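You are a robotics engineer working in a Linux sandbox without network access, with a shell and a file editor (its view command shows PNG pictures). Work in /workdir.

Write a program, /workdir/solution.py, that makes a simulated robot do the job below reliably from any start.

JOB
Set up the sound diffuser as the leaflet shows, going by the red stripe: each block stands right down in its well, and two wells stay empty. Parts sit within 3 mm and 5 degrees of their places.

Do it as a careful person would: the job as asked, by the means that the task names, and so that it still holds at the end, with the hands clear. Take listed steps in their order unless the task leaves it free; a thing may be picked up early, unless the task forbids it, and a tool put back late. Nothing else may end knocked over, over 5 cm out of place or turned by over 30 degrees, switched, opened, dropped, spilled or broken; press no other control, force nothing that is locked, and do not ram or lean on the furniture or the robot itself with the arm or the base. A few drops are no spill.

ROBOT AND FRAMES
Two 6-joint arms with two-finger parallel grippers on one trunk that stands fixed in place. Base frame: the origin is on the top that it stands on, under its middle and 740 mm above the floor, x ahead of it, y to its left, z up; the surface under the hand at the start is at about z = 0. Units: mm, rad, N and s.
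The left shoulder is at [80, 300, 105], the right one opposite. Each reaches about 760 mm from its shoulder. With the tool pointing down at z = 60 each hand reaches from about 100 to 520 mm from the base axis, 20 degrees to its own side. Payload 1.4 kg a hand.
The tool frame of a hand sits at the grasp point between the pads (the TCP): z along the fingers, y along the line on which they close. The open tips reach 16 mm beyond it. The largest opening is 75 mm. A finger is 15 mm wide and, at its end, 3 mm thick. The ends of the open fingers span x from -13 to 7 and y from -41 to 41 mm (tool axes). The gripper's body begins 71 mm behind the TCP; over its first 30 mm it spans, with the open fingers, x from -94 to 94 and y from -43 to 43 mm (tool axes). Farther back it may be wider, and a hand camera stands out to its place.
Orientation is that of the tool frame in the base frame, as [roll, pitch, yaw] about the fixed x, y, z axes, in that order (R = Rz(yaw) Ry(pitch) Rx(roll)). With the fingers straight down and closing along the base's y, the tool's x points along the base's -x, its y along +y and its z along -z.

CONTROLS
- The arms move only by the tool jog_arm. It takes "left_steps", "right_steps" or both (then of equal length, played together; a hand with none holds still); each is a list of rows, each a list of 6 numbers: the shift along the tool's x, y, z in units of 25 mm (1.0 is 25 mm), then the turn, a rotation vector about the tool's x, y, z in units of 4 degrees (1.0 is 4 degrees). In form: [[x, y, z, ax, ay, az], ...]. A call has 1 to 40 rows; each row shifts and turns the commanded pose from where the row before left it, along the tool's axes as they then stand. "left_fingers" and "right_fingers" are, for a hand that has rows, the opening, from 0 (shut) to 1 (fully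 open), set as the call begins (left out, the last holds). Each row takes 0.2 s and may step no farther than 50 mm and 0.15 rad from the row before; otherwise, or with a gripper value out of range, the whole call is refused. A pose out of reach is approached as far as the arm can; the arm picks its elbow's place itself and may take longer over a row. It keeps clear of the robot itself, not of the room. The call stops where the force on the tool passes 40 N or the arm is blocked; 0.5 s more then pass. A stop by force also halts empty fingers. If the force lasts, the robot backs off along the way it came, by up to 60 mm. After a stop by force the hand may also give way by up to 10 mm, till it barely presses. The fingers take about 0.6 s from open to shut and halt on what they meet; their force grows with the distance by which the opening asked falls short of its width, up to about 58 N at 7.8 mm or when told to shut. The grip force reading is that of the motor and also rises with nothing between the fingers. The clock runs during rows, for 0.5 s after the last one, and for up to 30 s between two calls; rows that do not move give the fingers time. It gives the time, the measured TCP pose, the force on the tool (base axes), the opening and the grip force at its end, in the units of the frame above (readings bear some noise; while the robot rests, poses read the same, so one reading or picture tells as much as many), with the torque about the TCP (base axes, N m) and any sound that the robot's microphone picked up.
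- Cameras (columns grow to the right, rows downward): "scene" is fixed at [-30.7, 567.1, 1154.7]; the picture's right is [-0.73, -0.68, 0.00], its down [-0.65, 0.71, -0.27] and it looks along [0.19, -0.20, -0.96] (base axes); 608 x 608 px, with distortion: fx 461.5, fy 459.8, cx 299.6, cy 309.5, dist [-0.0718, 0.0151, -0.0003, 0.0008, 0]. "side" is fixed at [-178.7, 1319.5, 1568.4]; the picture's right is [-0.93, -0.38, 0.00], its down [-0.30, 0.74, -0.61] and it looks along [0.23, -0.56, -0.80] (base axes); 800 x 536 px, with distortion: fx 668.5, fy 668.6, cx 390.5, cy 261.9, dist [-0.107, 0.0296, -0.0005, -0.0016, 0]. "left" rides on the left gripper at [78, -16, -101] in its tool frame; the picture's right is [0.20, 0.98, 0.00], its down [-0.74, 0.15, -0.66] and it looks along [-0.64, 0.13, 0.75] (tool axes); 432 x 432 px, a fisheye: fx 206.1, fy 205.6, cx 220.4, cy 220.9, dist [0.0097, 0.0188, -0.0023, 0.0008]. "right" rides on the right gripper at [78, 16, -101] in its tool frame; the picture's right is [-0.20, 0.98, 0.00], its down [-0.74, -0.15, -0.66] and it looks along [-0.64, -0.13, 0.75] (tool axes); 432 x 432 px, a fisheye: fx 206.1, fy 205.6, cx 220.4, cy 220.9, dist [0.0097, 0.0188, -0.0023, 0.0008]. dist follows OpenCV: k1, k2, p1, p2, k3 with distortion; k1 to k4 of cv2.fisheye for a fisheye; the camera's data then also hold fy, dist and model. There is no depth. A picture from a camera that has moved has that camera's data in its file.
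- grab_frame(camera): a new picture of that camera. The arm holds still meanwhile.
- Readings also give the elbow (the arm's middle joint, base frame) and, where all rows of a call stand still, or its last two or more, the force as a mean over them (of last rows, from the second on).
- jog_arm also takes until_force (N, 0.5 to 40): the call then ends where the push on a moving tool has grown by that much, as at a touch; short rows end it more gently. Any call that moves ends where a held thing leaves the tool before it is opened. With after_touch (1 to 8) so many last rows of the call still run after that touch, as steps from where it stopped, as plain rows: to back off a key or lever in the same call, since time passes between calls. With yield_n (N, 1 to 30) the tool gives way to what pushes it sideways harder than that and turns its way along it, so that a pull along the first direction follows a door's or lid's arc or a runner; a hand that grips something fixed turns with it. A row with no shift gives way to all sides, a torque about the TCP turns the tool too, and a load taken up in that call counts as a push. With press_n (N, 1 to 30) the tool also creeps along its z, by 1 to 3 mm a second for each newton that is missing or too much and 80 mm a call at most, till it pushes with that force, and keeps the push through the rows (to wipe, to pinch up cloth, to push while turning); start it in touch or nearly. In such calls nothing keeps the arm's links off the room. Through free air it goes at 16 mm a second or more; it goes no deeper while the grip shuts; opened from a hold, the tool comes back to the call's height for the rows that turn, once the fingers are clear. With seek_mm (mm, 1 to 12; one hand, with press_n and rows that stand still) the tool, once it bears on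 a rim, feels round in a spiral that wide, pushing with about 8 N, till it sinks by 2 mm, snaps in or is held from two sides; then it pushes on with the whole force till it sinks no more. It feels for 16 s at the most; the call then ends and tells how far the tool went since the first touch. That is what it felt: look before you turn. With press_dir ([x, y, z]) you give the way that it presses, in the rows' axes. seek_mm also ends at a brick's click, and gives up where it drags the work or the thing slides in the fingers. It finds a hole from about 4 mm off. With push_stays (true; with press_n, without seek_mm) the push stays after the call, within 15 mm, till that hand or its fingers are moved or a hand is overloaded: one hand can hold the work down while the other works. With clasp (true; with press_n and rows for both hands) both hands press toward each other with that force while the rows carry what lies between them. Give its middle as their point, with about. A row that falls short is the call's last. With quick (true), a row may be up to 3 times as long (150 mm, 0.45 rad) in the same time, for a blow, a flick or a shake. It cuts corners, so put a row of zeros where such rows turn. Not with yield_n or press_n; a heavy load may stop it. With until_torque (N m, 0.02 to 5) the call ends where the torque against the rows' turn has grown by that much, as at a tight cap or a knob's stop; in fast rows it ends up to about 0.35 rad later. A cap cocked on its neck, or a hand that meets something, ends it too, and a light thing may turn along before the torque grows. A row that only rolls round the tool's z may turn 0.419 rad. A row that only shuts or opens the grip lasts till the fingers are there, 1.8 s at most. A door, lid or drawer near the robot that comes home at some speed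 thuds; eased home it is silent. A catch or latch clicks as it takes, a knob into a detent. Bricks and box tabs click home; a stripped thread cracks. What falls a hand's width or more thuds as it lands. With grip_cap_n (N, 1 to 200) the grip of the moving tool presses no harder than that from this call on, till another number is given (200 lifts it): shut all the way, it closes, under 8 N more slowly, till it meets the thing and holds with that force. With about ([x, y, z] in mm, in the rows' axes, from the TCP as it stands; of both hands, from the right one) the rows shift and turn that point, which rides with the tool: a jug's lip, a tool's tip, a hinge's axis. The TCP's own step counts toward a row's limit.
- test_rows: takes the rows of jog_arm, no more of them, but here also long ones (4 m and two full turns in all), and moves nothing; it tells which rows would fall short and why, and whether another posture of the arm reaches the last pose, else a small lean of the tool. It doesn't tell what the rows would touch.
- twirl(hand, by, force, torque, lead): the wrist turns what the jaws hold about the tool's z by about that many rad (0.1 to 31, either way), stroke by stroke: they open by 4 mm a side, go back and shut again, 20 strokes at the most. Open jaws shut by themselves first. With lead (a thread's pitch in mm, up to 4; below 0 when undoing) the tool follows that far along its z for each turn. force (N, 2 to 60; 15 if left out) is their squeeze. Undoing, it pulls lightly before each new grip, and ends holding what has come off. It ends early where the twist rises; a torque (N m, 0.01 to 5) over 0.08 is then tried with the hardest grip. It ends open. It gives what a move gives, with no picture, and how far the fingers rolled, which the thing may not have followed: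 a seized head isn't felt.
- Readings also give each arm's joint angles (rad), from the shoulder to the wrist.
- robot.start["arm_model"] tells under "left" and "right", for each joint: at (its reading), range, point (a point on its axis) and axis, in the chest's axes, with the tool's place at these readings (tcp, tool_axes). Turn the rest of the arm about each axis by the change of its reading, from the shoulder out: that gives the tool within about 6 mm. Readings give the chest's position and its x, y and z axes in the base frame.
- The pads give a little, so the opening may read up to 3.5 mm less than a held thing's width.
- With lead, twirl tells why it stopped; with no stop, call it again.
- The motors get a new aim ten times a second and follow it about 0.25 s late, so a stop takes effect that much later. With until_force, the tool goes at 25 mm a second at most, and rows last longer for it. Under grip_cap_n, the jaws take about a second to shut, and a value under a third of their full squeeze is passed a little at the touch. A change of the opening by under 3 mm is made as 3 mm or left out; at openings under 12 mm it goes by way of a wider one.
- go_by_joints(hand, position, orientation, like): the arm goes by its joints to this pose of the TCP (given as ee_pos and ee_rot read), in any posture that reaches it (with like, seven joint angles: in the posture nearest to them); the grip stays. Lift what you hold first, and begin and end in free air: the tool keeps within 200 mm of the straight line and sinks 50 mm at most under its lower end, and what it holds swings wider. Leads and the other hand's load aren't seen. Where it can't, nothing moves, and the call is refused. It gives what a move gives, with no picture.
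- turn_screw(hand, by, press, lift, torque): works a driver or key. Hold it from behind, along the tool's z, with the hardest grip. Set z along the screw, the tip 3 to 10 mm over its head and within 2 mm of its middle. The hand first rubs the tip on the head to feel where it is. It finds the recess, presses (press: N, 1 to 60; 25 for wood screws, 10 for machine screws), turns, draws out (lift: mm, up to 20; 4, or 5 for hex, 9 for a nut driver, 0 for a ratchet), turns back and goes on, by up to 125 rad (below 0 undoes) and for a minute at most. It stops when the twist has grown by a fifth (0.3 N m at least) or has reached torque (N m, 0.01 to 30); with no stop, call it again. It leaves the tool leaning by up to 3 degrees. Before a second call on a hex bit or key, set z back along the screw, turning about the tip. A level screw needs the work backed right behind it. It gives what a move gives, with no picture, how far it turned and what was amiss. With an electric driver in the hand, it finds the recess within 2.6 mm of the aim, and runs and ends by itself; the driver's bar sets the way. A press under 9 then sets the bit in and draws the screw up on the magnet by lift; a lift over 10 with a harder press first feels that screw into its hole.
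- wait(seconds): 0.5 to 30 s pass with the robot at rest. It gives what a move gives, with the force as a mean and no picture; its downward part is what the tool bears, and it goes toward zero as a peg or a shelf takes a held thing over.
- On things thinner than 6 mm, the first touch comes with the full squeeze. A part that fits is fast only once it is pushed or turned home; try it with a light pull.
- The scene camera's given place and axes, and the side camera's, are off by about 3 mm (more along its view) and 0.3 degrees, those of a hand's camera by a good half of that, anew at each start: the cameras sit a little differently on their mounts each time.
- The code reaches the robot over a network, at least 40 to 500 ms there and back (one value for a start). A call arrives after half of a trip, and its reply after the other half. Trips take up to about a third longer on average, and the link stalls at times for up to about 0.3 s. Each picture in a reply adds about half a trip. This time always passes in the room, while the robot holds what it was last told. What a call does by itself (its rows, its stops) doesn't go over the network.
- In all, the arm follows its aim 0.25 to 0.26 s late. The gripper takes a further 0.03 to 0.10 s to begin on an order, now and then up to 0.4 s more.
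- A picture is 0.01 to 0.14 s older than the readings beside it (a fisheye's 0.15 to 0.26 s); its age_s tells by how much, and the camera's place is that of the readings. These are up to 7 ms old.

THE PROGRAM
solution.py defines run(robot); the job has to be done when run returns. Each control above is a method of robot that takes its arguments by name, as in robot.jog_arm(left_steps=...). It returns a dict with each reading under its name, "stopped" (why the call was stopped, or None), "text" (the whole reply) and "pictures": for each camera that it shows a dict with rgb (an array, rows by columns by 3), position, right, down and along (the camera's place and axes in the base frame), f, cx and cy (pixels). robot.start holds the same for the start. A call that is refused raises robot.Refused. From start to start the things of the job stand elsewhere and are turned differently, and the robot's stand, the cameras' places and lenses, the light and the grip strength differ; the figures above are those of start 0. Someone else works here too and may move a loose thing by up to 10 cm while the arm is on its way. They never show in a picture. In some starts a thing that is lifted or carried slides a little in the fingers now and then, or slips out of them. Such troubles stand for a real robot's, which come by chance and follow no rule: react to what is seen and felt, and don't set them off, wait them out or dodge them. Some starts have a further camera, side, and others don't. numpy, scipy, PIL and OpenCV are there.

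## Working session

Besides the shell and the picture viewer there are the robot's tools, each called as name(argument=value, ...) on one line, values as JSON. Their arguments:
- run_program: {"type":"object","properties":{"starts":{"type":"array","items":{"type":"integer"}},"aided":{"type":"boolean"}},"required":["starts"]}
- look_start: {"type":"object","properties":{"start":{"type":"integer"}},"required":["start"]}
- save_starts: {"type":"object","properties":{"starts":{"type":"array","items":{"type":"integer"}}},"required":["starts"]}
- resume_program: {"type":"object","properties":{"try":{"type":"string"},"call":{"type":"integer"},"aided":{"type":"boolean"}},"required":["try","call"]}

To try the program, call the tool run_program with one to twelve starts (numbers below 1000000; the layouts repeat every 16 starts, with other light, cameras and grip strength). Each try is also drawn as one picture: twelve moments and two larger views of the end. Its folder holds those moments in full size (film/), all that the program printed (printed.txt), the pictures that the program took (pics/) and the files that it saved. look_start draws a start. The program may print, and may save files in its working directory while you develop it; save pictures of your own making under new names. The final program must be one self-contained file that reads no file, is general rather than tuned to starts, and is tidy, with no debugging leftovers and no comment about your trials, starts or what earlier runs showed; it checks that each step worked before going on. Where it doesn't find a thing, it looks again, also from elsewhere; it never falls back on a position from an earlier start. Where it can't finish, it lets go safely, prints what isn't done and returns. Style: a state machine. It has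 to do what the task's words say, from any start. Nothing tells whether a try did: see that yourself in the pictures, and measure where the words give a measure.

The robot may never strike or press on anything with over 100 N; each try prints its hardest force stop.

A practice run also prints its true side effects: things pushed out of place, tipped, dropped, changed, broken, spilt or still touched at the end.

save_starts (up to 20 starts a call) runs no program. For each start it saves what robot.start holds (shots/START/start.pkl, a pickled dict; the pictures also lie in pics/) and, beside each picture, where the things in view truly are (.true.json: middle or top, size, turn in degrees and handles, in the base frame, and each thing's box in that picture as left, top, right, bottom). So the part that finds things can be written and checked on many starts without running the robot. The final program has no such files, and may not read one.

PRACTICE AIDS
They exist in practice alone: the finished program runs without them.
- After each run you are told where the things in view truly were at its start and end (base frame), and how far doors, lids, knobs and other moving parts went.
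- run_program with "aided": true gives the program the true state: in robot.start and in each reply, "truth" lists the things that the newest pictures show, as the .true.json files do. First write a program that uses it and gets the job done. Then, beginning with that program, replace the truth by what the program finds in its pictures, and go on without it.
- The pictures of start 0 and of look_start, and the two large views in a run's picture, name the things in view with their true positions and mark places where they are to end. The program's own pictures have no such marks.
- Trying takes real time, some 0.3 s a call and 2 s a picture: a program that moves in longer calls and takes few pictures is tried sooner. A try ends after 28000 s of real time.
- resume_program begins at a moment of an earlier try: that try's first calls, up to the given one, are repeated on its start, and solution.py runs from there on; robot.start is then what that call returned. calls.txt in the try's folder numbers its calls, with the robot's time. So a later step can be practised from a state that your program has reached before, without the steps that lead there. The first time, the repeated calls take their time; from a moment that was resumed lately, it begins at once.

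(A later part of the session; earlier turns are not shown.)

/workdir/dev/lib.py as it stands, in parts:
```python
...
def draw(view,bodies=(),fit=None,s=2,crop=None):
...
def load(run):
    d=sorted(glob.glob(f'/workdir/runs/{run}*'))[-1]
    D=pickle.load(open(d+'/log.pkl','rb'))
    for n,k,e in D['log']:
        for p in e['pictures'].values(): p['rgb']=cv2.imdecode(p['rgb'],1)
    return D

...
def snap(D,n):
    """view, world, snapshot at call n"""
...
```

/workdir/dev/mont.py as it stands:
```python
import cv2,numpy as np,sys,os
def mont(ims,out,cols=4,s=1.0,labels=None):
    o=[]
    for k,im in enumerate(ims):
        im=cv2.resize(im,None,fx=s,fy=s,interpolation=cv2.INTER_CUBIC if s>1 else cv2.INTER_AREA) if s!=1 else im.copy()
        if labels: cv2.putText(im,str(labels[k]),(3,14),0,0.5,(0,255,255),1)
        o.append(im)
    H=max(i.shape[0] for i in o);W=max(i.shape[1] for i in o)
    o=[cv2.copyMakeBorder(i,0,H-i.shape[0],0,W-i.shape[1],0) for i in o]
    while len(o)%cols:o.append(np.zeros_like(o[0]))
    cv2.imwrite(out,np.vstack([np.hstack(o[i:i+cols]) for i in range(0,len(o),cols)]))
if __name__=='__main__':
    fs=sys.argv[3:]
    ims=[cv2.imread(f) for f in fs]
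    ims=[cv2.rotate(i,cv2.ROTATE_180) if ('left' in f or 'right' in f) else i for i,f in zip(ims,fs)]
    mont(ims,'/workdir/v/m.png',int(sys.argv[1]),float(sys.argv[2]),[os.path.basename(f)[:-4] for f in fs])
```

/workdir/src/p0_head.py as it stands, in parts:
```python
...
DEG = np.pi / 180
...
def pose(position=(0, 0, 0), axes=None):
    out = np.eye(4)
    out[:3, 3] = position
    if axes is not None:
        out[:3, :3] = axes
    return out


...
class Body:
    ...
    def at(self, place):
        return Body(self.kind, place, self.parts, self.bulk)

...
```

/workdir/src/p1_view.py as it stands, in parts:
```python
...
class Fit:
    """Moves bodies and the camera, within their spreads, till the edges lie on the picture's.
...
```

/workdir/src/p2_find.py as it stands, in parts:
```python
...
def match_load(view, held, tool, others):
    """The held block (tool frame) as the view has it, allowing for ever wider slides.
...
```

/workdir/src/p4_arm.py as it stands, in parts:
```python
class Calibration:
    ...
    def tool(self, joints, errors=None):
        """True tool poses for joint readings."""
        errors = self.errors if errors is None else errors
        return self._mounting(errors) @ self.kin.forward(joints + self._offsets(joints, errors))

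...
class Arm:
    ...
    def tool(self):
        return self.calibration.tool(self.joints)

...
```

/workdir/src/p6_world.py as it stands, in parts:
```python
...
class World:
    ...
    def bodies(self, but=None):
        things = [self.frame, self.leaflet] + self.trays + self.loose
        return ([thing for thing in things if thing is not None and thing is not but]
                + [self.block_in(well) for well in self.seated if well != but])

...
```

```bash
cd /workdir && cat dev/jobhooks.py dev/drops.py; sed -n 395,620p runs/020_start19/log.txt | cut -c1-200
```

```text
def hstr(h): return f"{h.centre} {np.arctan2(h.pose[0,2],-h.pose[2,2])/DEG:.1f}"
hook(None,'match_load',lambda r,v,h,*a:say('   load',len(REC.log),hstr(h),'->',hstr(r),f'd {r.offset(h):.1f} trust {r.trust:.2f}',' '.join(map(fstr,FITS[-3:]))))
hook(Stuck,'__init__',lambda r,s,m:say('Stuck:',m))
hook(World,'check_seats',lambda r,s,v,w:say('   seats',len(REC.log),len(v),len(s.seated)))
hook(Job,'aim',lambda r,s,v:say('   aim',len(REC.log),r,foot_of(s.load()[0])-foot_of(s.held.at(s.place)),fstr(LAST['fit']),s.world.frame.centre[:2],round(yaw_of(s.world.frame.pose)/DEG,1)))
def _state(r,s,n):
    x=''
    if n=='park' and s.held: x=bstr(s.held.at(s.place))+f' lean {tilt_of(s.target(0))/DEG:.0f}'
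    if n in('choose','approach','rearrange') and s.block is not None and r and r.__name__ in('approach','take'):
        T=s.block.pose@s.grasp
        x=f"{bstr(s.block)} {s.well} grasp {s.grasp[:3,3]} lean {tilt_of(T)/DEG:.0f} head {np.arctan2(-T[0,1],T[1,1])/DEG:.0f} gap {clearance(T[None],hand_cloud(PICK_OPENING),s.world.bodies(but=s.block))}"
    say(n.upper(),len(REC.log),'->',r and r.__name__,x)
for _n in 'withdraw find_frame calibrate read_plan survey search choose rearrange approach take missed dropped carry park gauge align insert release set_down inspect give_up finish'.split():
    hook(Job,_n,lambda r,s,_n=_n:_state(r,s,_n))
def _bd(b): return None if b is None else (b.kind,b.pose.copy(),b.trust)
def _snap(r,s):
    w=s.world
    REC.snaps.append(dict(n=len(REC.log),by=[f.name for f in traceback.extract_stack() if hasattr(Job,f.name)],errors=s.calibration.errors.copy(),joints=s.arm.joints.copy(),opening=s.arm.opening,
        frame=_bd(w.frame),leaflet=_bd(w.leaflet),trays=list(map(_bd,w.trays)),loose=list(map(_bd,w.loose)),seated=list(w.seated),plan=w.plan,held=_bd(s.held),block=_bd(s.block),well=s.well,
        whole=None if r.fisheye else (cv2.imencode('.png',r.rgb.astype(np.uint8))[1],cv2.imencode('.png',r.usable)[1])))
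hook(Job,'look',_snap);hook(Job,'overview',_snap)

_take=Job.take
def take(s):
    r=_take(s)
    if not hasattr(s,'rng'):
        s.rng=np.random.default_rng(int(abs(s.robot.start['pictures']['scene']['position'][0])*100))
        s.when=[s.rng.integers(0,5),s.rng.integers(5,9),s.rng.integers(9,13),s.rng.integers(13,18)];s.over=s.rng.choice(s.when+[-1]*3)
    w,rng=s.world,s.rng
    if not s.held or len(w.seated) not in s.when: return r
    s.when.remove(len(w.seated));over=len(w.seated)==s.over
    T=s.arm.tool;f=foot_of(s.load()[0])
    for _ in range(50):
        a=rng.uniform(0,6.28)
        if over: p=np.r_[w.frame.centre[:2]+rng.uniform(-1,1,2)*(70,110),max([RIM_Z]+[FLOOR_Z+LENGTH[w.plan[x]] for x in w.seated])+16]
        else: p=f+(0,0,rng.uniform(35,60))
        G=pose(p,turn(np.r_[np.cos(a),np.sin(a),0]*(4 if over else 1500/LENGTH[s.held.kind])*DEG))@pose(-f)@T
        q=s.planner.eased(G,foot_of(s.held))
        if q is not None and clearance(s.calibration.tool(q)[None],np.vstack([hand_cloud(50),s.held.skin()]),w.bodies())[0]>4: break
    else: return r
    if over: s.travel(q)
    else: s.slide(shifted(T,p-f));s.slide(s.calibration.tool(q))
    s.arm.fingers(52)
    say('DROP',len(REC.log),s.held.kind,p,over)
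    return s.dropped
Job.take=take
   confirm 299 8  
APPROACH 299 -> take t(251,-152,51|-5,0|1.7) (3, 4) grasp [ 0.  -0.  32.5] lean 20 head -95 gap [13.]
   move 300 t 903.9 [ 251.5 -150.2  120.6] err [ 0.2  1.9 -0.4  0.3 -0.1  0.2] F [0.5, 0.1, -0.3] w 46.3 
   move 301 t 907.7 [ 251.3 -151.4   86.7] err [-0.   0.8  2.7 -0.1 -0.2  0. ] F [-1.8, 4.5, -2.6] w 46.3 
   fingers 0 35.3 50.0 [-1.12, 2.75, -0.12]
TAKE 302 -> carry 
   !! 303 jog_arm {'stopped': 'stopped in row 5 (left hand): the held thing left the tool; the commanded pose is now the measured one', 'stopped in row 5 (left hand)': 'the held thing left the tool; t
   move 303 t 910.9 [ 248.6 -142.8  191.2] err [ -72.1 -312.4    3.4   -5.7   -3.1   -4.6] F [-1.1, 0.7, 0.2] w 0.0 FAILED
CARRY 303 -> dropped 
   fingers 48.0 47.7 0.0 [-0.26, 0.27, 0.07]
DROPPED 304 -> search 
   move 305 t 918.2 [203.7 157.  197.2] err [ 2.2 -1.5 -2.8  0.4  0.2 -0.1] F [-0.3, 0.5, 0.1] w 47.7 
   move 308 t 926.4 [112.1 491.6 200.1] err [ 0.2 -1.5  0.1  0.2  0.2  0.2] F [0.0, -1.2, -1.3] w 47.7 
   move 312 t 940.1 [ 356.4 -117.3  192.2] err [-0.6 -0.2 -2.8  0.2  0.1 -0.2] F [1.5, -3.0, 2.3] w 47.7 
   move 314 t 944.5 [ 248.8 -141.7  188.3] err [ 0.7  0.1 -6.7  0.7  0.4  0. ] F [-0.6, 2.3, -1.8] w 47.7 
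   move 316 t 949.0 [ 154.6 -202.9  200.6] err [ 0.1  0.3  5.6 -0.5 -0.   0.1] F [0.1, 1.9, -0.7] w 47.7 
   confirm 317 7  
   examine 317 8 +t(253,-163,51|-7,0|1.6) 
SEARCH 317 -> choose 
CHOOSE 317 -> approach t(252,470,52|2,0|1.6) (2, 3) grasp [ 0.   0.  32.5] lean 24 head 92 gap [13.9]
   fingers 48.0 47.7 0.0 [-0.19, 0.89, -0.23]
   move 320 t 971.7 [251.3 467.6 125.5] err [-0.9 -1.7 -0.9 -0.1  0.2 -0. ] F [-1.1, 0.4, 0.2] w 47.7 
   confirm 321 8  
APPROACH 321 -> take t(253,471,52|2,0|1.6) (2, 3) grasp [ 0.   0.  32.5] lean 24 head 92 gap [15.1]
   move 322 t 975.2 [252.8 470.  121.9] err [-0.5 -0.7  0.2  0.1  0.3  0. ] F [-0.5, -0.7, -0.2] w 47.7 
   move 323 t 978.9 [253.5 471.2  86.1] err [ 0.2  0.6  1.4  0.3 -0.   0.2] F [0.5, 0.0, -0.5] w 47.7 
   fingers 0 35.3 49.9 [0.02, -0.21, -0.08]
TAKE 324 -> carry 
   move 325 t 989.1 [282.  214.2 188.7] err [-1.5  0.3 -1.6  0.3  0.6 -0.1] F [-0.9, 1.1, -2.8] w 35.2 
CARRY 325 -> gauge 
   load 326 [14.5  0.  30.7] -24.3 -> [12.6  0.  30.5] -27.6 d 4.8 trust 1.39 24/0.41 30/0.50 30/0.50
   aim 326 True [-1.5 -0.7 81.8] 247/0.75/0.78 [261.4 256.6] -0.1
   move 327 t 993.8 [280.9 239.5 196.8] err [-1.1  0.3 -1.9  0.2  0.6 -0.2] F [-1.1, -0.4, -1.8] w 35.2 
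   load 328 [14.5  0.  30.7] -24.3 -> [13.3 -0.1 31.2] -24.9 d 1.9 trust 1.50 36/0.62 37/0.62 38/0.63
   aim 328 True [-3.5 24.7 90.2] 222/0.72/0.75 [261.4 256.5] 0.1
GAUGE 328 -> carry 
   move 329 t 998.0 [282.3 215.5 190.4] err [ 1.4 -0.   0.   0.1  0.1 -0.3] F [1.1, -0.1, 0.0] w 35.2 
CARRY 329 -> gauge 
   load 330 [13.3 -0.1 31.2] -24.9 -> [13.2 -0.2 31.8] -25.7 d 1.3 trust 1.46 33/0.57 30/0.53 30/0.53
   aim 330 True [ 1.2  0.4 83.8] 220/0.71/0.77 [261.2 256.2] -0.2
GAUGE 330 -> align 
   move 331 t 1000.5 [280.6 215.8 156.2] err [ 0.7  0.5  1.   0.   0.1 -0. ] F [0.0, 0.1, 0.1] w 35.2 
   move 332 t 1004.1 [278.5 214.6 125.5] err [-1.1 -0.6 -0.1 -0.   0.1 -0. ] F [-0.5, -0.3, -0.5] w 35.2 
   aim 333 True [-1.9 -0.7 18.3] 183/0.70/0.73 [261.7 256.3] -0.1
   move 334 t 1007.4 [280.4 214.8 125.4] err [ 0.2 -0.  -0.1  0.1  0.2 -0.1] F [0.6, 0.4, -0.9] w 35.2 
   aim 335 True [-0.3  0.3 18.1] 163/0.65/0.72 [262.1 255.8] -0.2
ALIGN 335 -> insert 
   move 336 t 1011.9 [279.9 215.2 123.1] err [-0.2  0.7 17.  -0.4 -1.8 -0.2] F [-4.1, 0.2, 11.8] w 35.2 
INSERT 336 -> carry 
   move 337 t 1015.9 [282.9 215.5 191.2] err [ 0.2  1.   0.4  0.2 -0.   0.1] F [-2.1, 0.8, -1.1] w 35.2 
CARRY 337 -> gauge 
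   load 338 [13.2 -0.2 31.8] -25.7 -> [12.9 -0.1 32.1] -26.0 d 0.7 trust 1.49 35/0.60 31/0.54 30/0.53
   aim 338 True [ 0.4  0.2 83.9] 195/0.70/0.76 [261.5 256.7] -0.0
GAUGE 338 -> align 
   move 339 t 1018.7 [281.6 216.1 156.4] err [-0.1  0.4  0.8  0.1  0.3 -0.2] F [0.8, -1.8, 0.3] w 35.2 
   move 340 t 1022.3 [282.1 215.8 126.9] err [ 0.7  0.2  1.2  0.  -0.   0.1] F [-0.5, 0.1, -0.9] w 35.2 
   aim 341 True [-0.1  0.1 19.2] 164/0.69/0.73 [261.7 256.8] 0.0
ALIGN 341 -> insert 
   move 342 t 1026.8 [280.8 216.  123.3] err [-0.6  0.4 17.2 -0.7 -1.6 -0.1] F [-4.8, 1.0, 13.6] w 35.2 
INSERT 342 -> carry 
   move 343 t 1030.8 [277.4 215.4 190.6] err [-0.4 -0.2 -0.4 -0.1  0.1  0.2] F [1.0, 0.7, -0.7] w 35.2 
CARRY 343 -> gauge 
   load 344 [12.9 -0.1 32.1] -26.0 -> [12.8 -0.  32.2] -26.4 d 0.5 trust 1.44 32/0.54 29/0.50 31/0.66
   aim 344 True [-0.5 -0.3 83.1] 234/0.75/0.79 [261.7 257. ] -0.1
GAUGE 344 -> align 
   move 345 t 1033.6 [277.6 215.7 155.4] err [ 0.7  0.1  0.1  0.   0.2 -0.3] F [-0.8, 0.5, -1.6] w 35.2 
   move 346 t 1037.2 [277.9 216.2 125.3] err [ 0.7  0.4 -0.4 -0.1 -0.1  0. ] F [-0.1, 0.3, -1.0] w 35.2 
   aim 347 True [ 0.5  0.8 17.9] 168/0.66/0.73 [261.8 256.7] -0.1
ALIGN 347 -> insert 
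   move 348 t 1041.6 [278.5 215.5 122.9] err [ 1.4  0.2 16.6 -0.5 -1.8 -0. ] F [-3.2, -0.9, 11.5] w 35.2 
INSERT 348 -> carry 
   move 349 t 1045.7 [279.6 217.6 191. ] err [ 0.   0.2 -0.   0.1 -0.   0.1] F [1.1, 0.6, 0.1] w 35.2 
CARRY 349 -> gauge 
   load 350 [12.8 -0.  32.2] -26.4 -> [12.6 -0.1 32.1] -26.6 d 0.4 trust 1.51 37/0.63 37/0.62 34/0.59
   aim 350 True [ 0.3  0.8 83.7] 207/0.72/0.78 [261.5 256.3] -0.2
GAUGE 350 -> align 
   move 351 t 1048.4 [278.1 217.1 155.8] err [-0.7 -0.3  0.5 -0.1  0.2 -0.1] F [-0.5, 0.7, 0.1] w 35.2 
   move 352 t 1051.9 [278.6 216.4 125. ] err [-0.1 -0.8 -0.3 -0.2 -0.1  0. ] F [0.0, -1.8, 0.4] w 35.2 
   aim 353 True [-1.  -1.6 17.9] 168/0.68/0.74 [261.9 256.9] -0.0
   move 354 t 1055.2 [279.7 216.5 125.8] err [ 0.6 -0.9  0.5 -0.3 -0.3 -0.1] F [0.2, 0.9, -0.5] w 35.2 
   aim 355 True [ 0.8 -1.2 18.5] 167/0.69/0.76 [262.  256.2] -0.1
ALIGN 355 -> insert 
   move 356 t 1059.7 [279.2 216.3 122.9] err [ 0.6 -0.5 17.1 -0.8 -2.   0. ] F [-4.0, -0.5, 12.1] w 35.2 
INSERT 356 -> carry 
   move 357 t 1063.8 [279.1 214.  191.5] err [-0.3  1.   0.6  0.  -0.   0.1] F [-1.0, -0.3, -1.8] w 35.2 
CARRY 357 -> gauge 
   load 358 [12.6 -0.1 32.1] -26.6 -> [12.6 -0.  32.3] -26.8 d 0.4 trust 1.48 34/0.59 29/0.51 30/0.52
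   aim 358 True [-0.2  0.  84.2] 204/0.72/0.76 [261.4 257.3] -0.0
GAUGE 358 -> align 
   move 359 t 1066.5 [276.8 214.8 155.8] err [-1.5  0.4  0.1 -0.1  0.2 -0.2] F [1.0, -0.4, 0.8] w 35.2 
   move 360 t 1070.0 [276.7 214.9 124.5] err [-1.7  0.7 -1.2  0.3  0.   0.1] F [0.5, 0.3, -0.9] w 35.2 
   aim 361 True [-2.3  2.2 17. ] 181/0.70/0.73 [261.5 256.1] -0.2
   move 362 t 1073.4 [277.7 213.5 122.5] err [-1.1  0.8 -2.1  0.2  0.5 -0. ] F [-2.2, 1.7, -3.1] w 35.2 
   aim 363 True [-2.1  1.1 14.7] 187/0.72/0.74 [261.9 255.8] -0.2
   move 364 t 1076.7 [278.2 213.3 124.7] err [-1.   0.9 -1.1  0.2  0.4  0.1] F [-1.6, 0.0, -1.6] w 35.2 
   aim 365 True [-1.7  0.6 17.3] 181/0.70/0.74 [261.9 256.1] -0.2
ALIGN 365 -> insert 
   move 366 t 1080.9 [277.4 214.  122.7] err [-1.1  1.2 16.2 -0.3 -1.5 -0.2] F [-3.7, 1.2, 10.0] w 35.2 
INSERT 366 -> carry 
   move 367 t 1084.9 [283.3 215.  190.9] err [ 0.2  0.1 -0.1  0.   0.2 -0.1] F [-0.4, 0.6, -1.3] w 35.2 
CARRY 367 -> gauge 
   load 368 [12.6 -0.  32.3] -26.8 -> [12.7  0.  32.4] -26.9 d 0.1 trust 1.49 35/0.60 31/0.53 31/0.53
   aim 368 True [-0.1 -0.7 83.4] 198/0.71/0.78 [261.5 256.8] 0.0
GAUGE 368 -> align 
   move 369 t 1087.7 [282.  215.5 157. ] err [-0.5  0.1  1.6  0.   0.4 -0.3] F [1.7, -0.9, -0.3] w 35.2 
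   move 370 t 1091.2 [281.8 217.  125.7] err [-0.8  1.3 -0.   0.1  0.3 -0.1] F [-0.7, -0.7, -0.3] w 35.2 
   aim 371 True [-1.9  1.5 18.3] 154/0.67/0.74 [262.2 256.6] 0.0
   move 372 t 1094.5 [282.4 215.4 125.6] err [-0.7  0.1 -0.1  0.1  0.3 -0. ] F [1.1, -0.7, 0.1] w 35.2 
   aim 373 True [-1.4  0.6 17.8] 148/0.65/0.75 [262.1 256.3] -0.1
ALIGN 373 -> insert 
   move 374 t 1098.9 [280.4 215.7 123. ] err [-2.2  0.5 16.3 -0.3 -1.4 -0.1] F [-3.8, 0.2, 13.5] w 35.2 
INSERT 374 -> carry 
   move 375 t 1103.0 [276.8 214.8 192.5] err [ 1.6 -0.2  1.4 -0.  -0.2  0. ] F [-0.2, -0.4, 0.5] w 35.2 
CARRY 375 -> gauge 
   load 376 [12.7  0.  32.4] -26.9 -> [12.8 -0.  32.7] -26.7 d 0.5 trust 1.41 30/0.52 31/0.54 31/0.54
   aim 376 True [ 2.2 -0.9 84.7] 200/0.71/0.77 [261.5 256.7] -0.1
GAUGE 376 -> align 
   move 377 t 1105.7 [277.  214.5 161.6] err [ 1.3 -0.6  2.3 -0.  -0.1 -0.2] F [0.3, 0.9, -1.2] w 35.2 
   move 378 t 1109.5 [275.2 214.6 127.1] err [ 0.6 -0.9  1.  -0.1 -0.2  0.2] F [-0.3, 0.5, -0.1] w 35.2 
   aim 379 True [ 0.3 -0.3 19.3] 199/0.72/0.72 [261.5 256.2] -0.2
ALIGN 379 -> insert 
   move 380 t 1114.0 [276.2 214.5 112.6] err [ 1.6 -0.3  6.1 -0.3 -0.9  0. ] F [-1.3, 0.6, 2.6] w 35.2 
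INSERT 380 -> release 
   fingers 46.0 46.2 0.0 [-0.73, 0.72, 1.58]
   move 382 t 1118.7 [275.2 215.9 136.8] err [ 0.3  1.1 -1.1  0.2  0.  -0.2] F [0.3, 0.5, -1.6] w 46.2 
   seats 383 1 11
RELEASE 383 -> choose 
CHOOSE 383 -> approach t(253,-163,51|-7,0|1.6) (3, 4) grasp [ 0.   0.  44.5] lean 24 head -97 gap [20.8]
   fingers 48.0 46.2 0.0 [0.09, 0.75, -1.26]
   move 385 t 1129.2 [ 254.7 -163.4  141.1] err [ 1.5 -0.6  3.1 -0.2 -0.6  0.1] F [0.8, 0.3, 0.7] w 46.2 
   confirm 386 7  
APPROACH 386 -> take t(251,-164,52|-5,0|1.5) (3, 4) grasp [ 0.   0.  44.5] lean 24 head -95 gap [20.5]
   move 387 t 1133.0 [ 252.  -163.1  135.3] err [ 1.   0.5  2.   0.1 -0.3  0.2] F [-2.7, 5.5, -2.6] w 46.2 
   move 388 t 1134.3 [ 253.2 -164.5  108.7] err [ 1.7 -1.2 -4.2  0.5  0.1 -0.1] F [5.1, -9.0, 2.7] w 46.2 
   move 389 t 1137.7 [ 252.1 -163.    95.6] err [ 1.   0.6 -0.7  0.1 -0.2  0.1] F [0.3, 0.6, -0.9] w 46.2 
   fingers 0 35.3 50.1 [1.68, -3.12, 1.91]
TAKE 390 -> carry 
   move 391 t 1146.6 [197.9 247.3 217.9] err [-2.1 -0.2 -1.4 -0.   0.5  0.1] F [-0.3, 0.8, -1.0] w 35.3 
   fingers 52 52.2 0.1 [-0.66, -0.17, -1.69]
DROP 392 teal [237.2 240.4 136. ] True
   fingers 48.0 48.3 0.0 [-0.18, 1.31, -1.06]
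DROPPED 393 -> search 
   move 394 t 1154.7 [201.4 158.4 199.7] err [-0.  -0.1 -0.3  0.  -0.2 -0.1] F [-1.5, 1.3, -1.2] w 48.3 
   move 397 t 1162.9 [112.7 492.4 198.8] err [ 0.8 -0.7 -1.2 -0.3 -0.1 -0. ] F [-0.3, -0.2, -1.0] w 48.3 
   move 400 t 1173.1 [294.9 330.7 194.9] err [-0.1 -1.1 -0.1 -0.   0.  -0.1] F [0.7, -0.7, 0.4] w 48.3 
   move 402 t 1177.6 [238.9 235.7 195.1] err [ 0.2  0.5  0.  -0.  -0.3  0.1] F [-0.2, -0.8, 0.3] w 48.3 
   move 404 t 1182.1 [219.9 125.6 195.5] err [-0.1  0.6  0.4  0.1 -0.1 -0.1] F [2.2, 0.3, 0.2] w 48.3 
   seats 405 3 11
   confirm 405 6  
   examine 405 6  
   move 406 t 1202.0 [273.1 194.8 195.7] err [ 0.5 -0.2  0.6 -0.1 -0.2 -0. ] F [0.7, -1.1, 0.8] w 48.3 
   move 408 t 1206.5 [171.1 147.  195.1] err [-0.9  0.6  0.1  0.1 -0.2 -0.3] F [0.7, 0.7, 0.0] w 48.3 
   move 410 t 1211.0 [ 94.7  66.9 194.7] err [-0.2  1.5 -0.4  0.1 -0.3  0.2] F [0.1, 1.4, -2.6] w 48.3 
   confirm 411 6  
   examine 411 7 +t(119,249,16|24,89|1.5) 
SEARCH 411 -> choose 
CHOOSE 411 -> approach t(181,-50,53|4,0|1.7) (3, 4) grasp [-0.   0.  32.5] lean 20 head 4 gap [13.9]
   fingers 48.0 48.3 0.0 [-0.92, 1.46, -1.7]
   move 413 t 1222.3 [181.2 -51.3 127.4] err [ 0.1 -1.1 -0.4  0.  -0.1 -0.2] F [0.3, -0.3, -1.4] w 48.3 
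   confirm 414 7 ~t(185,-51,52|3,0|1.8)4 
APPROACH 414 -> take t(185,-51,52|3,0|1.8) (3, 4) grasp [-0.   0.  32.5] lean 20 head 3 gap [9.7]
   move 415 t 1226.2 [184.4 -52.5 121.6] err [-0.8 -1.3  0.2 -0.1  0.1 -0. ] F [-0.2, -1.1, -0.1] w 48.3 
   move 416 t 1229.9 [185.3 -49.8  83.9] err [ 0.2  1.5 -0.5 -0.1  0.  -0. ] F [-1.8, 1.9, -1.1] w 48.3 
   fingers 0 35.3 50.3 [-0.49, 1.82, -0.22]
TAKE 417 -> carry 
   move 418 t 1240.1 [316.  174.6 212.1] err [-0.7  0.3 -2.   0.2  0.5  0.1] F [0.5, 0.1, -0.7] w 35.3 
CARRY 418 -> gauge 
   load 419 [11.3 -0.  30.9] -20.0 -> [10.1 -0.4 30.3] -20.6 d 1.9 trust 1.75 46/0.85 38/0.70 38/0.70
   aim 419 True [ -2.5   1.  106.6] 180/0.79/0.81 [261.1 253.6] 0.0
GAUGE 419 -> align 
   move 420 t 1243.9 [319.  174.3 211.7] err [-0.3 -0.4 -0.2  0.2  0.1 -0.1] F [2.8, -0.4, 1.3] w 35.3 
   aim 421 True [ -1.1   0.4 107. ] 184/0.80/0.81 [261.1 253.6] -0.1
   move 422 t 1246.0 [322.2 172.5 182.7] err [ 0.1 -0.6  0.8  0.  -0.  -0.2] F [1.3, -0.2, 0.3] w 35.3 
   move 423 t 1247.5 [322.4 172.9 152.6] err [-0.  -0.1  0.4 -0.2  0.1  0. ] F [2.6, -0.4, 1.6] w 35.3 
   move 424 t 1251.1 [323.3 172.7 121.3] err [ 0.5 -0.1 -1.2  0.2  0.1  0.1] F [0.8, -0.7, 0.2] w 35.3 
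   aim 425 True [-0.7  0.5 16.7] 167/0.78/0.70 [261.4 253.9] -0.1
ALIGN 425 -> insert 
   move 426 t 1255.3 [324.  172.1 104.2] err [ 0.7 -0.8  0.8 -0.3 -0.3 -0.2] F [-0.4, -1.1, 0.1] w 35.3 
INSERT 426 -> release 
   fingers 46.0 46.3 0.1 [0.46, -0.14, 0.45]
   move 428 t 1260.3 [323.  173.4 134.1] err [-0.3  0.4 -0.7  0.1  0.1 -0.3] F [-1.7, -0.3, -1.8] w 46.3 
   seats 429 1 12
RELEASE 429 -> choose 
CHOOSE 429 -> rearrange 
REARRANGE 429 -> approach t(119,249,16|24,89|1.5) None grasp [-19.   -0.  -17.5] lean 6 head -88 gap [7.6]
   fingers 48.0 46.3 0.0 [-1.77, 0.95, -0.95]
   !! 431 jog_arm {'left hand out of reach, approached as far as the arm can': "row 12 (row 12: the arm would meet the robot's body; short by 14.0 mm and 0.035 rad)"}
   move 431 t 1269.8 [129.4 252.9 155.5] err [ 12.  -13.9  76.4 -11.4 -20.8  -1.1] F [2.5, -0.2, 1.4] w 46.3 FAILED
APPROACH 431 -> missed 
MISSED 431 -> search 
   move 432 t 1275.3 [200.6 162.2 195.2] err [-1.   3.7 -4.8  0.8 -0.1  1. ] F [1.9, 1.1, 0.8] w 46.3 
   move 435 t 1283.5 [105.7 493.1 200.9] err [-6.   0.   1.   0.5  0.3  0.5] F [-0.7, -1.2, -3.0] w 46.3 
   move 439 t 1295.2 [290.9 248.6 193.6] err [ 0.   2.8 -1.3  0.7  0.1  0.8] F [-0.3, -0.3, 0.7] w 46.3 
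   move 441 t 1299.7 [204.3 177.4 192.7] err [ 0.4  1.7 -2.3  0.6  0.2  0.4] F [-0.5, 0.1, -1.3] w 46.3 
   move 443 t 1304.1 [148.1  79.  193.2] err [ 1.  -0.4 -1.8  0.3 -0.   0.4] F [1.0, 0.0, 0.4] w 46.3 
   confirm 444 6  
   examine 444 6  
SEARCH 444 -> choose 
CHOOSE 444 -> rearrange 
Stuck: the hand can't get at the next teal block
GIVE_UP 444 -> finish 
   move 445 t 1313.8 [101.5 546.8 201.6] err [-1.9  0.7  1.6  0.2 -0.   0.1] F [-0.5, -0.3, -1.5] w 46.3 
FINISH 445 -> None 
```

```bash
cd /workdir && cat dev/see.py dev/lib.py; python3 - <<'E'
import pickle
d=pickle.load(open('runs/020_start19/log.pkl','rb'))
for n in (321,326,330,335,341,379):
    e=d['log'][n-1]
    print(n,e[0],[t for t in e[2].get('truth',[]) if 'teal' in str(t).lower()][:6])
E
```

```text
exec(open('/workdir/dev/lib.py').read())
# see.py run [raw] [full] n...
a=sys.argv[2:];raw='raw' in a;full='full' in a;D=load(sys.argv[1]);ims=[]
for n in [int(x) for x in a if x.isdigit()]:
    v,w,s=snap(D,n);B=w.bodies()+([s['held'].at(s['tool']@s['held'].pose)] if s['held'] else [])
    if raw: v.usable[:]=1
    im=draw(v,() if raw else B,crop=None if full or not v.fisheye else (66,0,366,260))
    if ims: im=cv2.resize(im,ims[0].shape[1::-1])
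    cv2.putText(im,str(n),(5,25),0,.8,(0,0,255),2);ims.append(im)
c=min(len(ims),2 if full else 3)
while len(ims)%c: ims.append(0*ims[0])
cv2.imwrite('/workdir/v/a.png',np.vstack([np.hstack(ims[i:i+c]) for i in range(0,len(ims),c)]))
import glob,sys,pickle,time,json,os
os.environ.setdefault('OMP_NUM_THREADS','1');os.environ.setdefault('OPENBLAS_NUM_THREADS','1')
sys.path.insert(0,'/workdir/dev')
for _f in sorted(glob.glob('/workdir/src/p*.py')): exec(compile(open(_f).read(),_f,'exec'))
from mont import mont
np.set_printoptions(suppress=True,precision=2,linewidth=170)
def logpics(run,cam='left'):
    D=pickle.load(open(f'/workdir/runs/{run}/log.pkl','rb'))
    return [(e['d']['pictures'][cam],e) for e in D['log'] if e['kind']=='pic' and e['cam']==cam],D
def rd(d,h='left'): return pose(d[h+'_ee_pos'],Rotation.from_euler('xyz',d[h+'_ee_rot']).as_matrix())
def draw(view,bodies=(),fit=None,s=2,crop=None):
    im=view.rgb[...,::-1].astype(np.uint8).copy();im[view.usable==0]=(im[view.usable==0]*[1,.6,.6]).astype(np.uint8)
    im=cv2.resize(im,None,fx=s,fy=s,interpolation=cv2.INTER_CUBIC)
    def P(p): return tuple(int(v) for v in np.rint(((np.clip(p,-2000,2000)+.5)*s-.5)*16))
    if bodies:
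        e=Edges(view,bodies,[],6.5)
        for p in e.pixel: cv2.circle(im,P(p),10,(255,0,255),-1,cv2.LINE_AA,4)
    if fit:
        e=fit.edges
        for p,g in zip(e.pixel,fit.good): cv2.circle(im,P(p),14,(0,255,0) if g else (0,0,255),-1,cv2.LINE_AA,4)
    if crop is not None: im=im[int(crop[1]*s):int(crop[3]*s),int(crop[0]*s):int(crop[2]*s)]
    return im[::-1,::-1].copy() if view.fisheye else im
KIND={'short block':'white','medium block':'orange','long block':'teal','extra long block':'brown'}
def truth_bodies(things,fill=True):
    fr=None;bl=[]
    for t in things:
        if 'frame' in t['name']: fr=make_frame(level_pose(*t['centre'][:2],0,(t['yaw']+90)*DEG))
        elif t['name'] in KIND: bl.append(make_block(KIND[t['name']],level_pose(*t['centre'][:2],sum(t['foot_top_z'])/2,t['yaw']*DEG)))
    if fill and len(bl)==15:
        def ex(a,b,k): return make_block('brown',level_pose(*(a.centre+(a.centre-b.centre)*k)[:2],65,0))
        bl+=[ex(bl[13],bl[14],1),ex(bl[12],bl[11],1),ex(bl[12],bl[11],2)]
    return fr,bl
def shot(i,cam='scene'):
    d=pickle.load(open(f'/workdir/shots/{i}/start.pkl','rb'))
    if cam not in d['pictures']: return None,None,None,d
    return (View(d['pictures'][cam]),*truth_bodies(json.load(open(f'/workdir/shots/{i}/pics/000_scene.true.json'))['things']),d)
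def load(run):
    d=sorted(glob.glob(f'/workdir/runs/{run}*'))[-1]
    D=pickle.load(open(d+'/log.pkl','rb'))
    for n,k,e in D['log']:
        for p in e['pictures'].values(): p['rgb']=cv2.imdecode(p['rgb'],1)
    return D

def _mk(t):
    if t is None: return None
    b={'frame':make_frame,'leaflet':make_leaflet,'tray':make_tray}.get(t[0],lambda p:make_block(t[0],p))(t[1]);b.trust=t[2];return b
def snap(D,n):
    """view, world, snapshot at call n"""
    s=next(s for s in D['snaps'] if s['n']==n);st=D['start'];e=D['log'][n-1][2]
    w=World();w.frame=_mk(s['frame']);w.leaflet=_mk(s['leaflet']);w.trays=list(map(_mk,s['trays']));w.loose=list(map(_mk,s['loose']));w.seated=list(s['seated']);w.plan=s['plan'] or {}
    kin=Kinematics(st,'left');cal=Calibration(kin,View(st['pictures']['left']).pose);e_=s['errors'];cal.errors=e_ if len(e_)==19 else np.r_[e_[:9],0,0,0,e_[9:15],-1]
    s=dict(s,cal=cal,tool=cal.tool(s['joints']),held=_mk(s['held']),block=_mk(s['block']))
    if s['whole']:
        v=View(e['pictures']['scene']);v.rgb=cv2.imdecode(s['whole'][0],1).astype(np.float32);v.usable=cv2.imdecode(s['whole'][1],0)
    else:
        v=View(e['pictures']['left']);v.pose=cal.camera(s['joints']);v.mask_gripper(s['tool'],s['opening'])
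    v.measure_light(w.bodies())
    if s['whole']: w.table=Table(v,[],w.bodies())
    else:
        k=[x['n'] for x in D['snaps'] if x['whole'] and x['n']<n]
        if k:
            if ('tab',k[-1]) not in D: D['tab',k[-1]]=snap(D,k[-1])[1].table
            w.table=D['tab',k[-1]]
    return v,w,s
321 grab_frame []
326 grab_frame []
330 grab_frame []
335 grab_frame []
341 grab_frame []
379 grab_frame []
```

```bash
cd /workdir && python3 - <<'E'
import pickle
d=pickle.load(open('runs/020_start19/log.pkl','rb'))
for n in (321,326,330,335,341,379,383):
    e=d['log'][n-1]
    print(n,e[0])
    for t in e[2].get('truth',[]):
        if t['name']=='long block' or 'frame' in t['name']: print('   ',{k:v for k,v in t.items() if k not in('box','size')})
E
python3 dev/see.py 020_start19 326 335 379
```

```text
321 grab_frame
    {'name': 'diffuser frame', 'centre': [260.0, 260.0, 20.0], 'yaw': -90.0, 'tilt': 0, 'foot_top_z': [0.0, 39.0]}
    {'name': 'long block', 'centre': [181.0, -46.0, 53.0], 'yaw': -87.0, 'tilt': 0, 'foot_top_z': [5.0, 100.0]}
    {'name': 'long block', 'centre': [253.0, 472.0, 53.0], 'yaw': -88.0, 'tilt': 0, 'foot_top_z': [5.0, 100.0]}
    {'name': 'long block', 'centre': [252.0, -158.0, 53.0], 'yaw': -95.0, 'tilt': 0, 'foot_top_z': [5.0, 100.0]}
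    {'name': 'long block', 'centre': [322.0, 342.0, 73.0], 'yaw': 0.0, 'tilt': 0, 'foot_top_z': [25.0, 120.0]}
326 grab_frame
    {'name': 'diffuser frame', 'centre': [260.0, 260.0, 20.0], 'yaw': -90.0, 'tilt': 0, 'foot_top_z': [0.0, 39.0]}
    {'name': 'long block', 'centre': [181.0, -46.0, 53.0], 'yaw': -87.0, 'tilt': 0, 'foot_top_z': [5.0, 100.0]}
    {'name': 'long block', 'centre': [280.0, 218.0, 150.0], 'yaw': 180.0, 'tilt': 3, 'foot_top_z': [101.0, 198.0]}
    {'name': 'long block', 'centre': [252.0, -158.0, 53.0], 'yaw': -95.0, 'tilt': 0, 'foot_top_z': [5.0, 100.0]}
    {'name': 'long block', 'centre': [322.0, 342.0, 73.0], 'yaw': 0.0, 'tilt': 0, 'foot_top_z': [25.0, 120.0]}
330 grab_frame
    {'name': 'diffuser frame', 'centre': [260.0, 260.0, 20.0], 'yaw': -90.0, 'tilt': 0, 'foot_top_z': [0.0, 39.0]}
    {'name': 'long block', 'centre': [181.0, -46.0, 53.0], 'yaw': -87.0, 'tilt': 0, 'foot_top_z': [5.0, 100.0]}
    {'name': 'long block', 'centre': [282.0, 220.0, 152.0], 'yaw': -180.0, 'tilt': 3, 'foot_top_z': [103.0, 200.0]}
    {'name': 'long block', 'centre': [252.0, -158.0, 53.0], 'yaw': -95.0, 'tilt': 0, 'foot_top_z': [5.0, 100.0]}
    {'name': 'long block', 'centre': [322.0, 342.0, 73.0], 'yaw': 0.0, 'tilt': 0, 'foot_top_z': [25.0, 120.0]}
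335 grab_frame
    {'name': 'diffuser frame', 'centre': [260.0, 260.0, 20.0], 'yaw': -90.0, 'tilt': 0, 'foot_top_z': [0.0, 39.0]}
    {'name': 'long block', 'centre': [181.0, -46.0, 53.0], 'yaw': -87.0, 'tilt': 0, 'foot_top_z': [5.0, 100.0]}
    {'name': 'long block', 'centre': [280.0, 220.0, 86.0], 'yaw': 180.0, 'tilt': 4, 'foot_top_z': [37.0, 135.0]}
    {'name': 'long block', 'centre': [252.0, -158.0, 53.0], 'yaw': -95.0, 'tilt': 0, 'foot_top_z': [5.0, 100.0]}
    {'name': 'long block', 'centre': [322.0, 342.0, 73.0], 'yaw': 0.0, 'tilt': 0, 'foot_top_z': [25.0, 120.0]}
341 grab_frame
    {'name': 'diffuser frame', 'centre': [260.0, 260.0, 20.0], 'yaw': -90.0, 'tilt': 0, 'foot_top_z': [0.0, 39.0]}
    {'name': 'long block', 'centre': [181.0, -46.0, 53.0], 'yaw': -87.0, 'tilt': 0, 'foot_top_z': [5.0, 100.0]}
    {'name': 'long block', 'centre': [281.0, 220.0, 88.0], 'yaw': -180.0, 'tilt': 5, 'foot_top_z': [39.0, 137.0]}
    {'name': 'long block', 'centre': [252.0, -158.0, 53.0], 'yaw': -95.0, 'tilt': 0, 'foot_top_z': [5.0, 100.0]}
    {'name': 'long block', 'centre': [322.0, 342.0, 73.0], 'yaw': 0.0, 'tilt': 0, 'foot_top_z': [25.0, 120.0]}
379 grab_frame
    {'name': 'diffuser frame', 'centre': [260.0, 260.0, 20.0], 'yaw': -90.0, 'tilt': 0, 'foot_top_z': [0.0, 39.0]}
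    {'name': 'long block', 'centre': [181.0, -46.0, 53.0], 'yaw': -87.0, 'tilt': 0, 'foot_top_z': [5.0, 100.0]}
    {'name': 'long block', 'centre': [275.0, 219.0, 88.0], 'yaw': -180.0, 'tilt': 5, 'foot_top_z': [39.0, 137.0]}
    {'name': 'long block', 'centre': [252.0, -158.0, 53.0], 'yaw': -95.0, 'tilt': 0, 'foot_top_z': [5.0, 100.0]}
    {'name': 'long block', 'centre': [322.0, 342.0, 73.0], 'yaw': 0.0, 'tilt': 0, 'foot_top_z': [25.0, 120.0]}
383 grab_frame
    {'name': 'diffuser frame', 'centre': [260.0, 260.0, 20.0], 'yaw': -90.0, 'tilt': 0, 'foot_top_z': [0.0, 39.0]}
    {'name': 'long block', 'centre': [181.0, -46.0, 53.0], 'yaw': -87.0, 'tilt': 0, 'foot_top_z': [5.0, 100.0]}
    {'name': 'long block', 'centre': [281.0, 219.0, 73.0], 'yaw': -180.0, 'tilt': 0, 'foot_top_z': [25.0, 120.0]}
    {'name': 'long block', 'centre': [252.0, -158.0, 53.0], 'yaw': -95.0, 'tilt': 0, 'foot_top_z': [5.0, 100.0]}
    {'name': 'long block', 'centre': [322.0, 342.0, 73.0], 'yaw': 0.0, 'tilt': 0, 'foot_top_z': [25.0, 120.0]}
```

View /workdir/v/a.png

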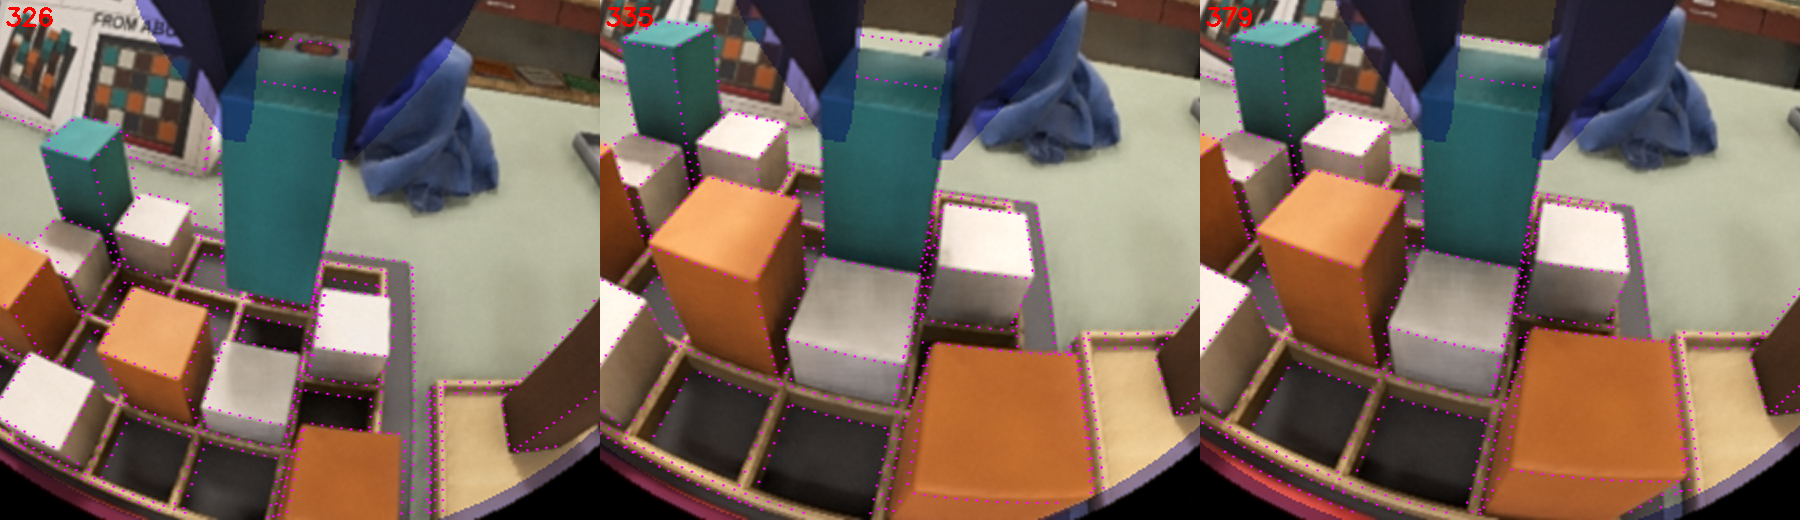

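```bash
cd /workdir && cat > dev/t26.py <<'E'
exec(open('/workdir/dev/lib.py').read())
D=load(sys.argv[1]);ims=[]
for n in map(int,sys.argv[2:]):
    v,w,s=snap(D,n)
    held=s['held'];tool=s['tool']
    FITS=[]
    _i=Fit.__init__
    def init(self,*a,**k): _i(self,*a,**k);FITS.append(self)
    Fit.__init__=init
    seen=match_load(v,held,tool,w.bodies())
    Fit.__init__=_i
    print(n,held.centre,seen.centre,np.arctan2(seen.pose[0,2],-seen.pose[2,2])/DEG)
    u=v.usable.copy();v.usable[:]=1
    crop=(170,90,280,260)
    ims+=[draw(v,s=5,crop=crop)];v.usable=u
    ims+=[draw(v,[held.at(tool@held.pose)],s=5,crop=crop),draw(v,fit=FITS[1],s=5,crop=crop)]
cv2.imwrite('/workdir/v/a.png',np.hstack(ims))
E
python3 dev/t26.py 020_start19 326
```

```text
326 [14.46  0.   30.66] [12.59  0.02 30.52] -27.562105120181222
```

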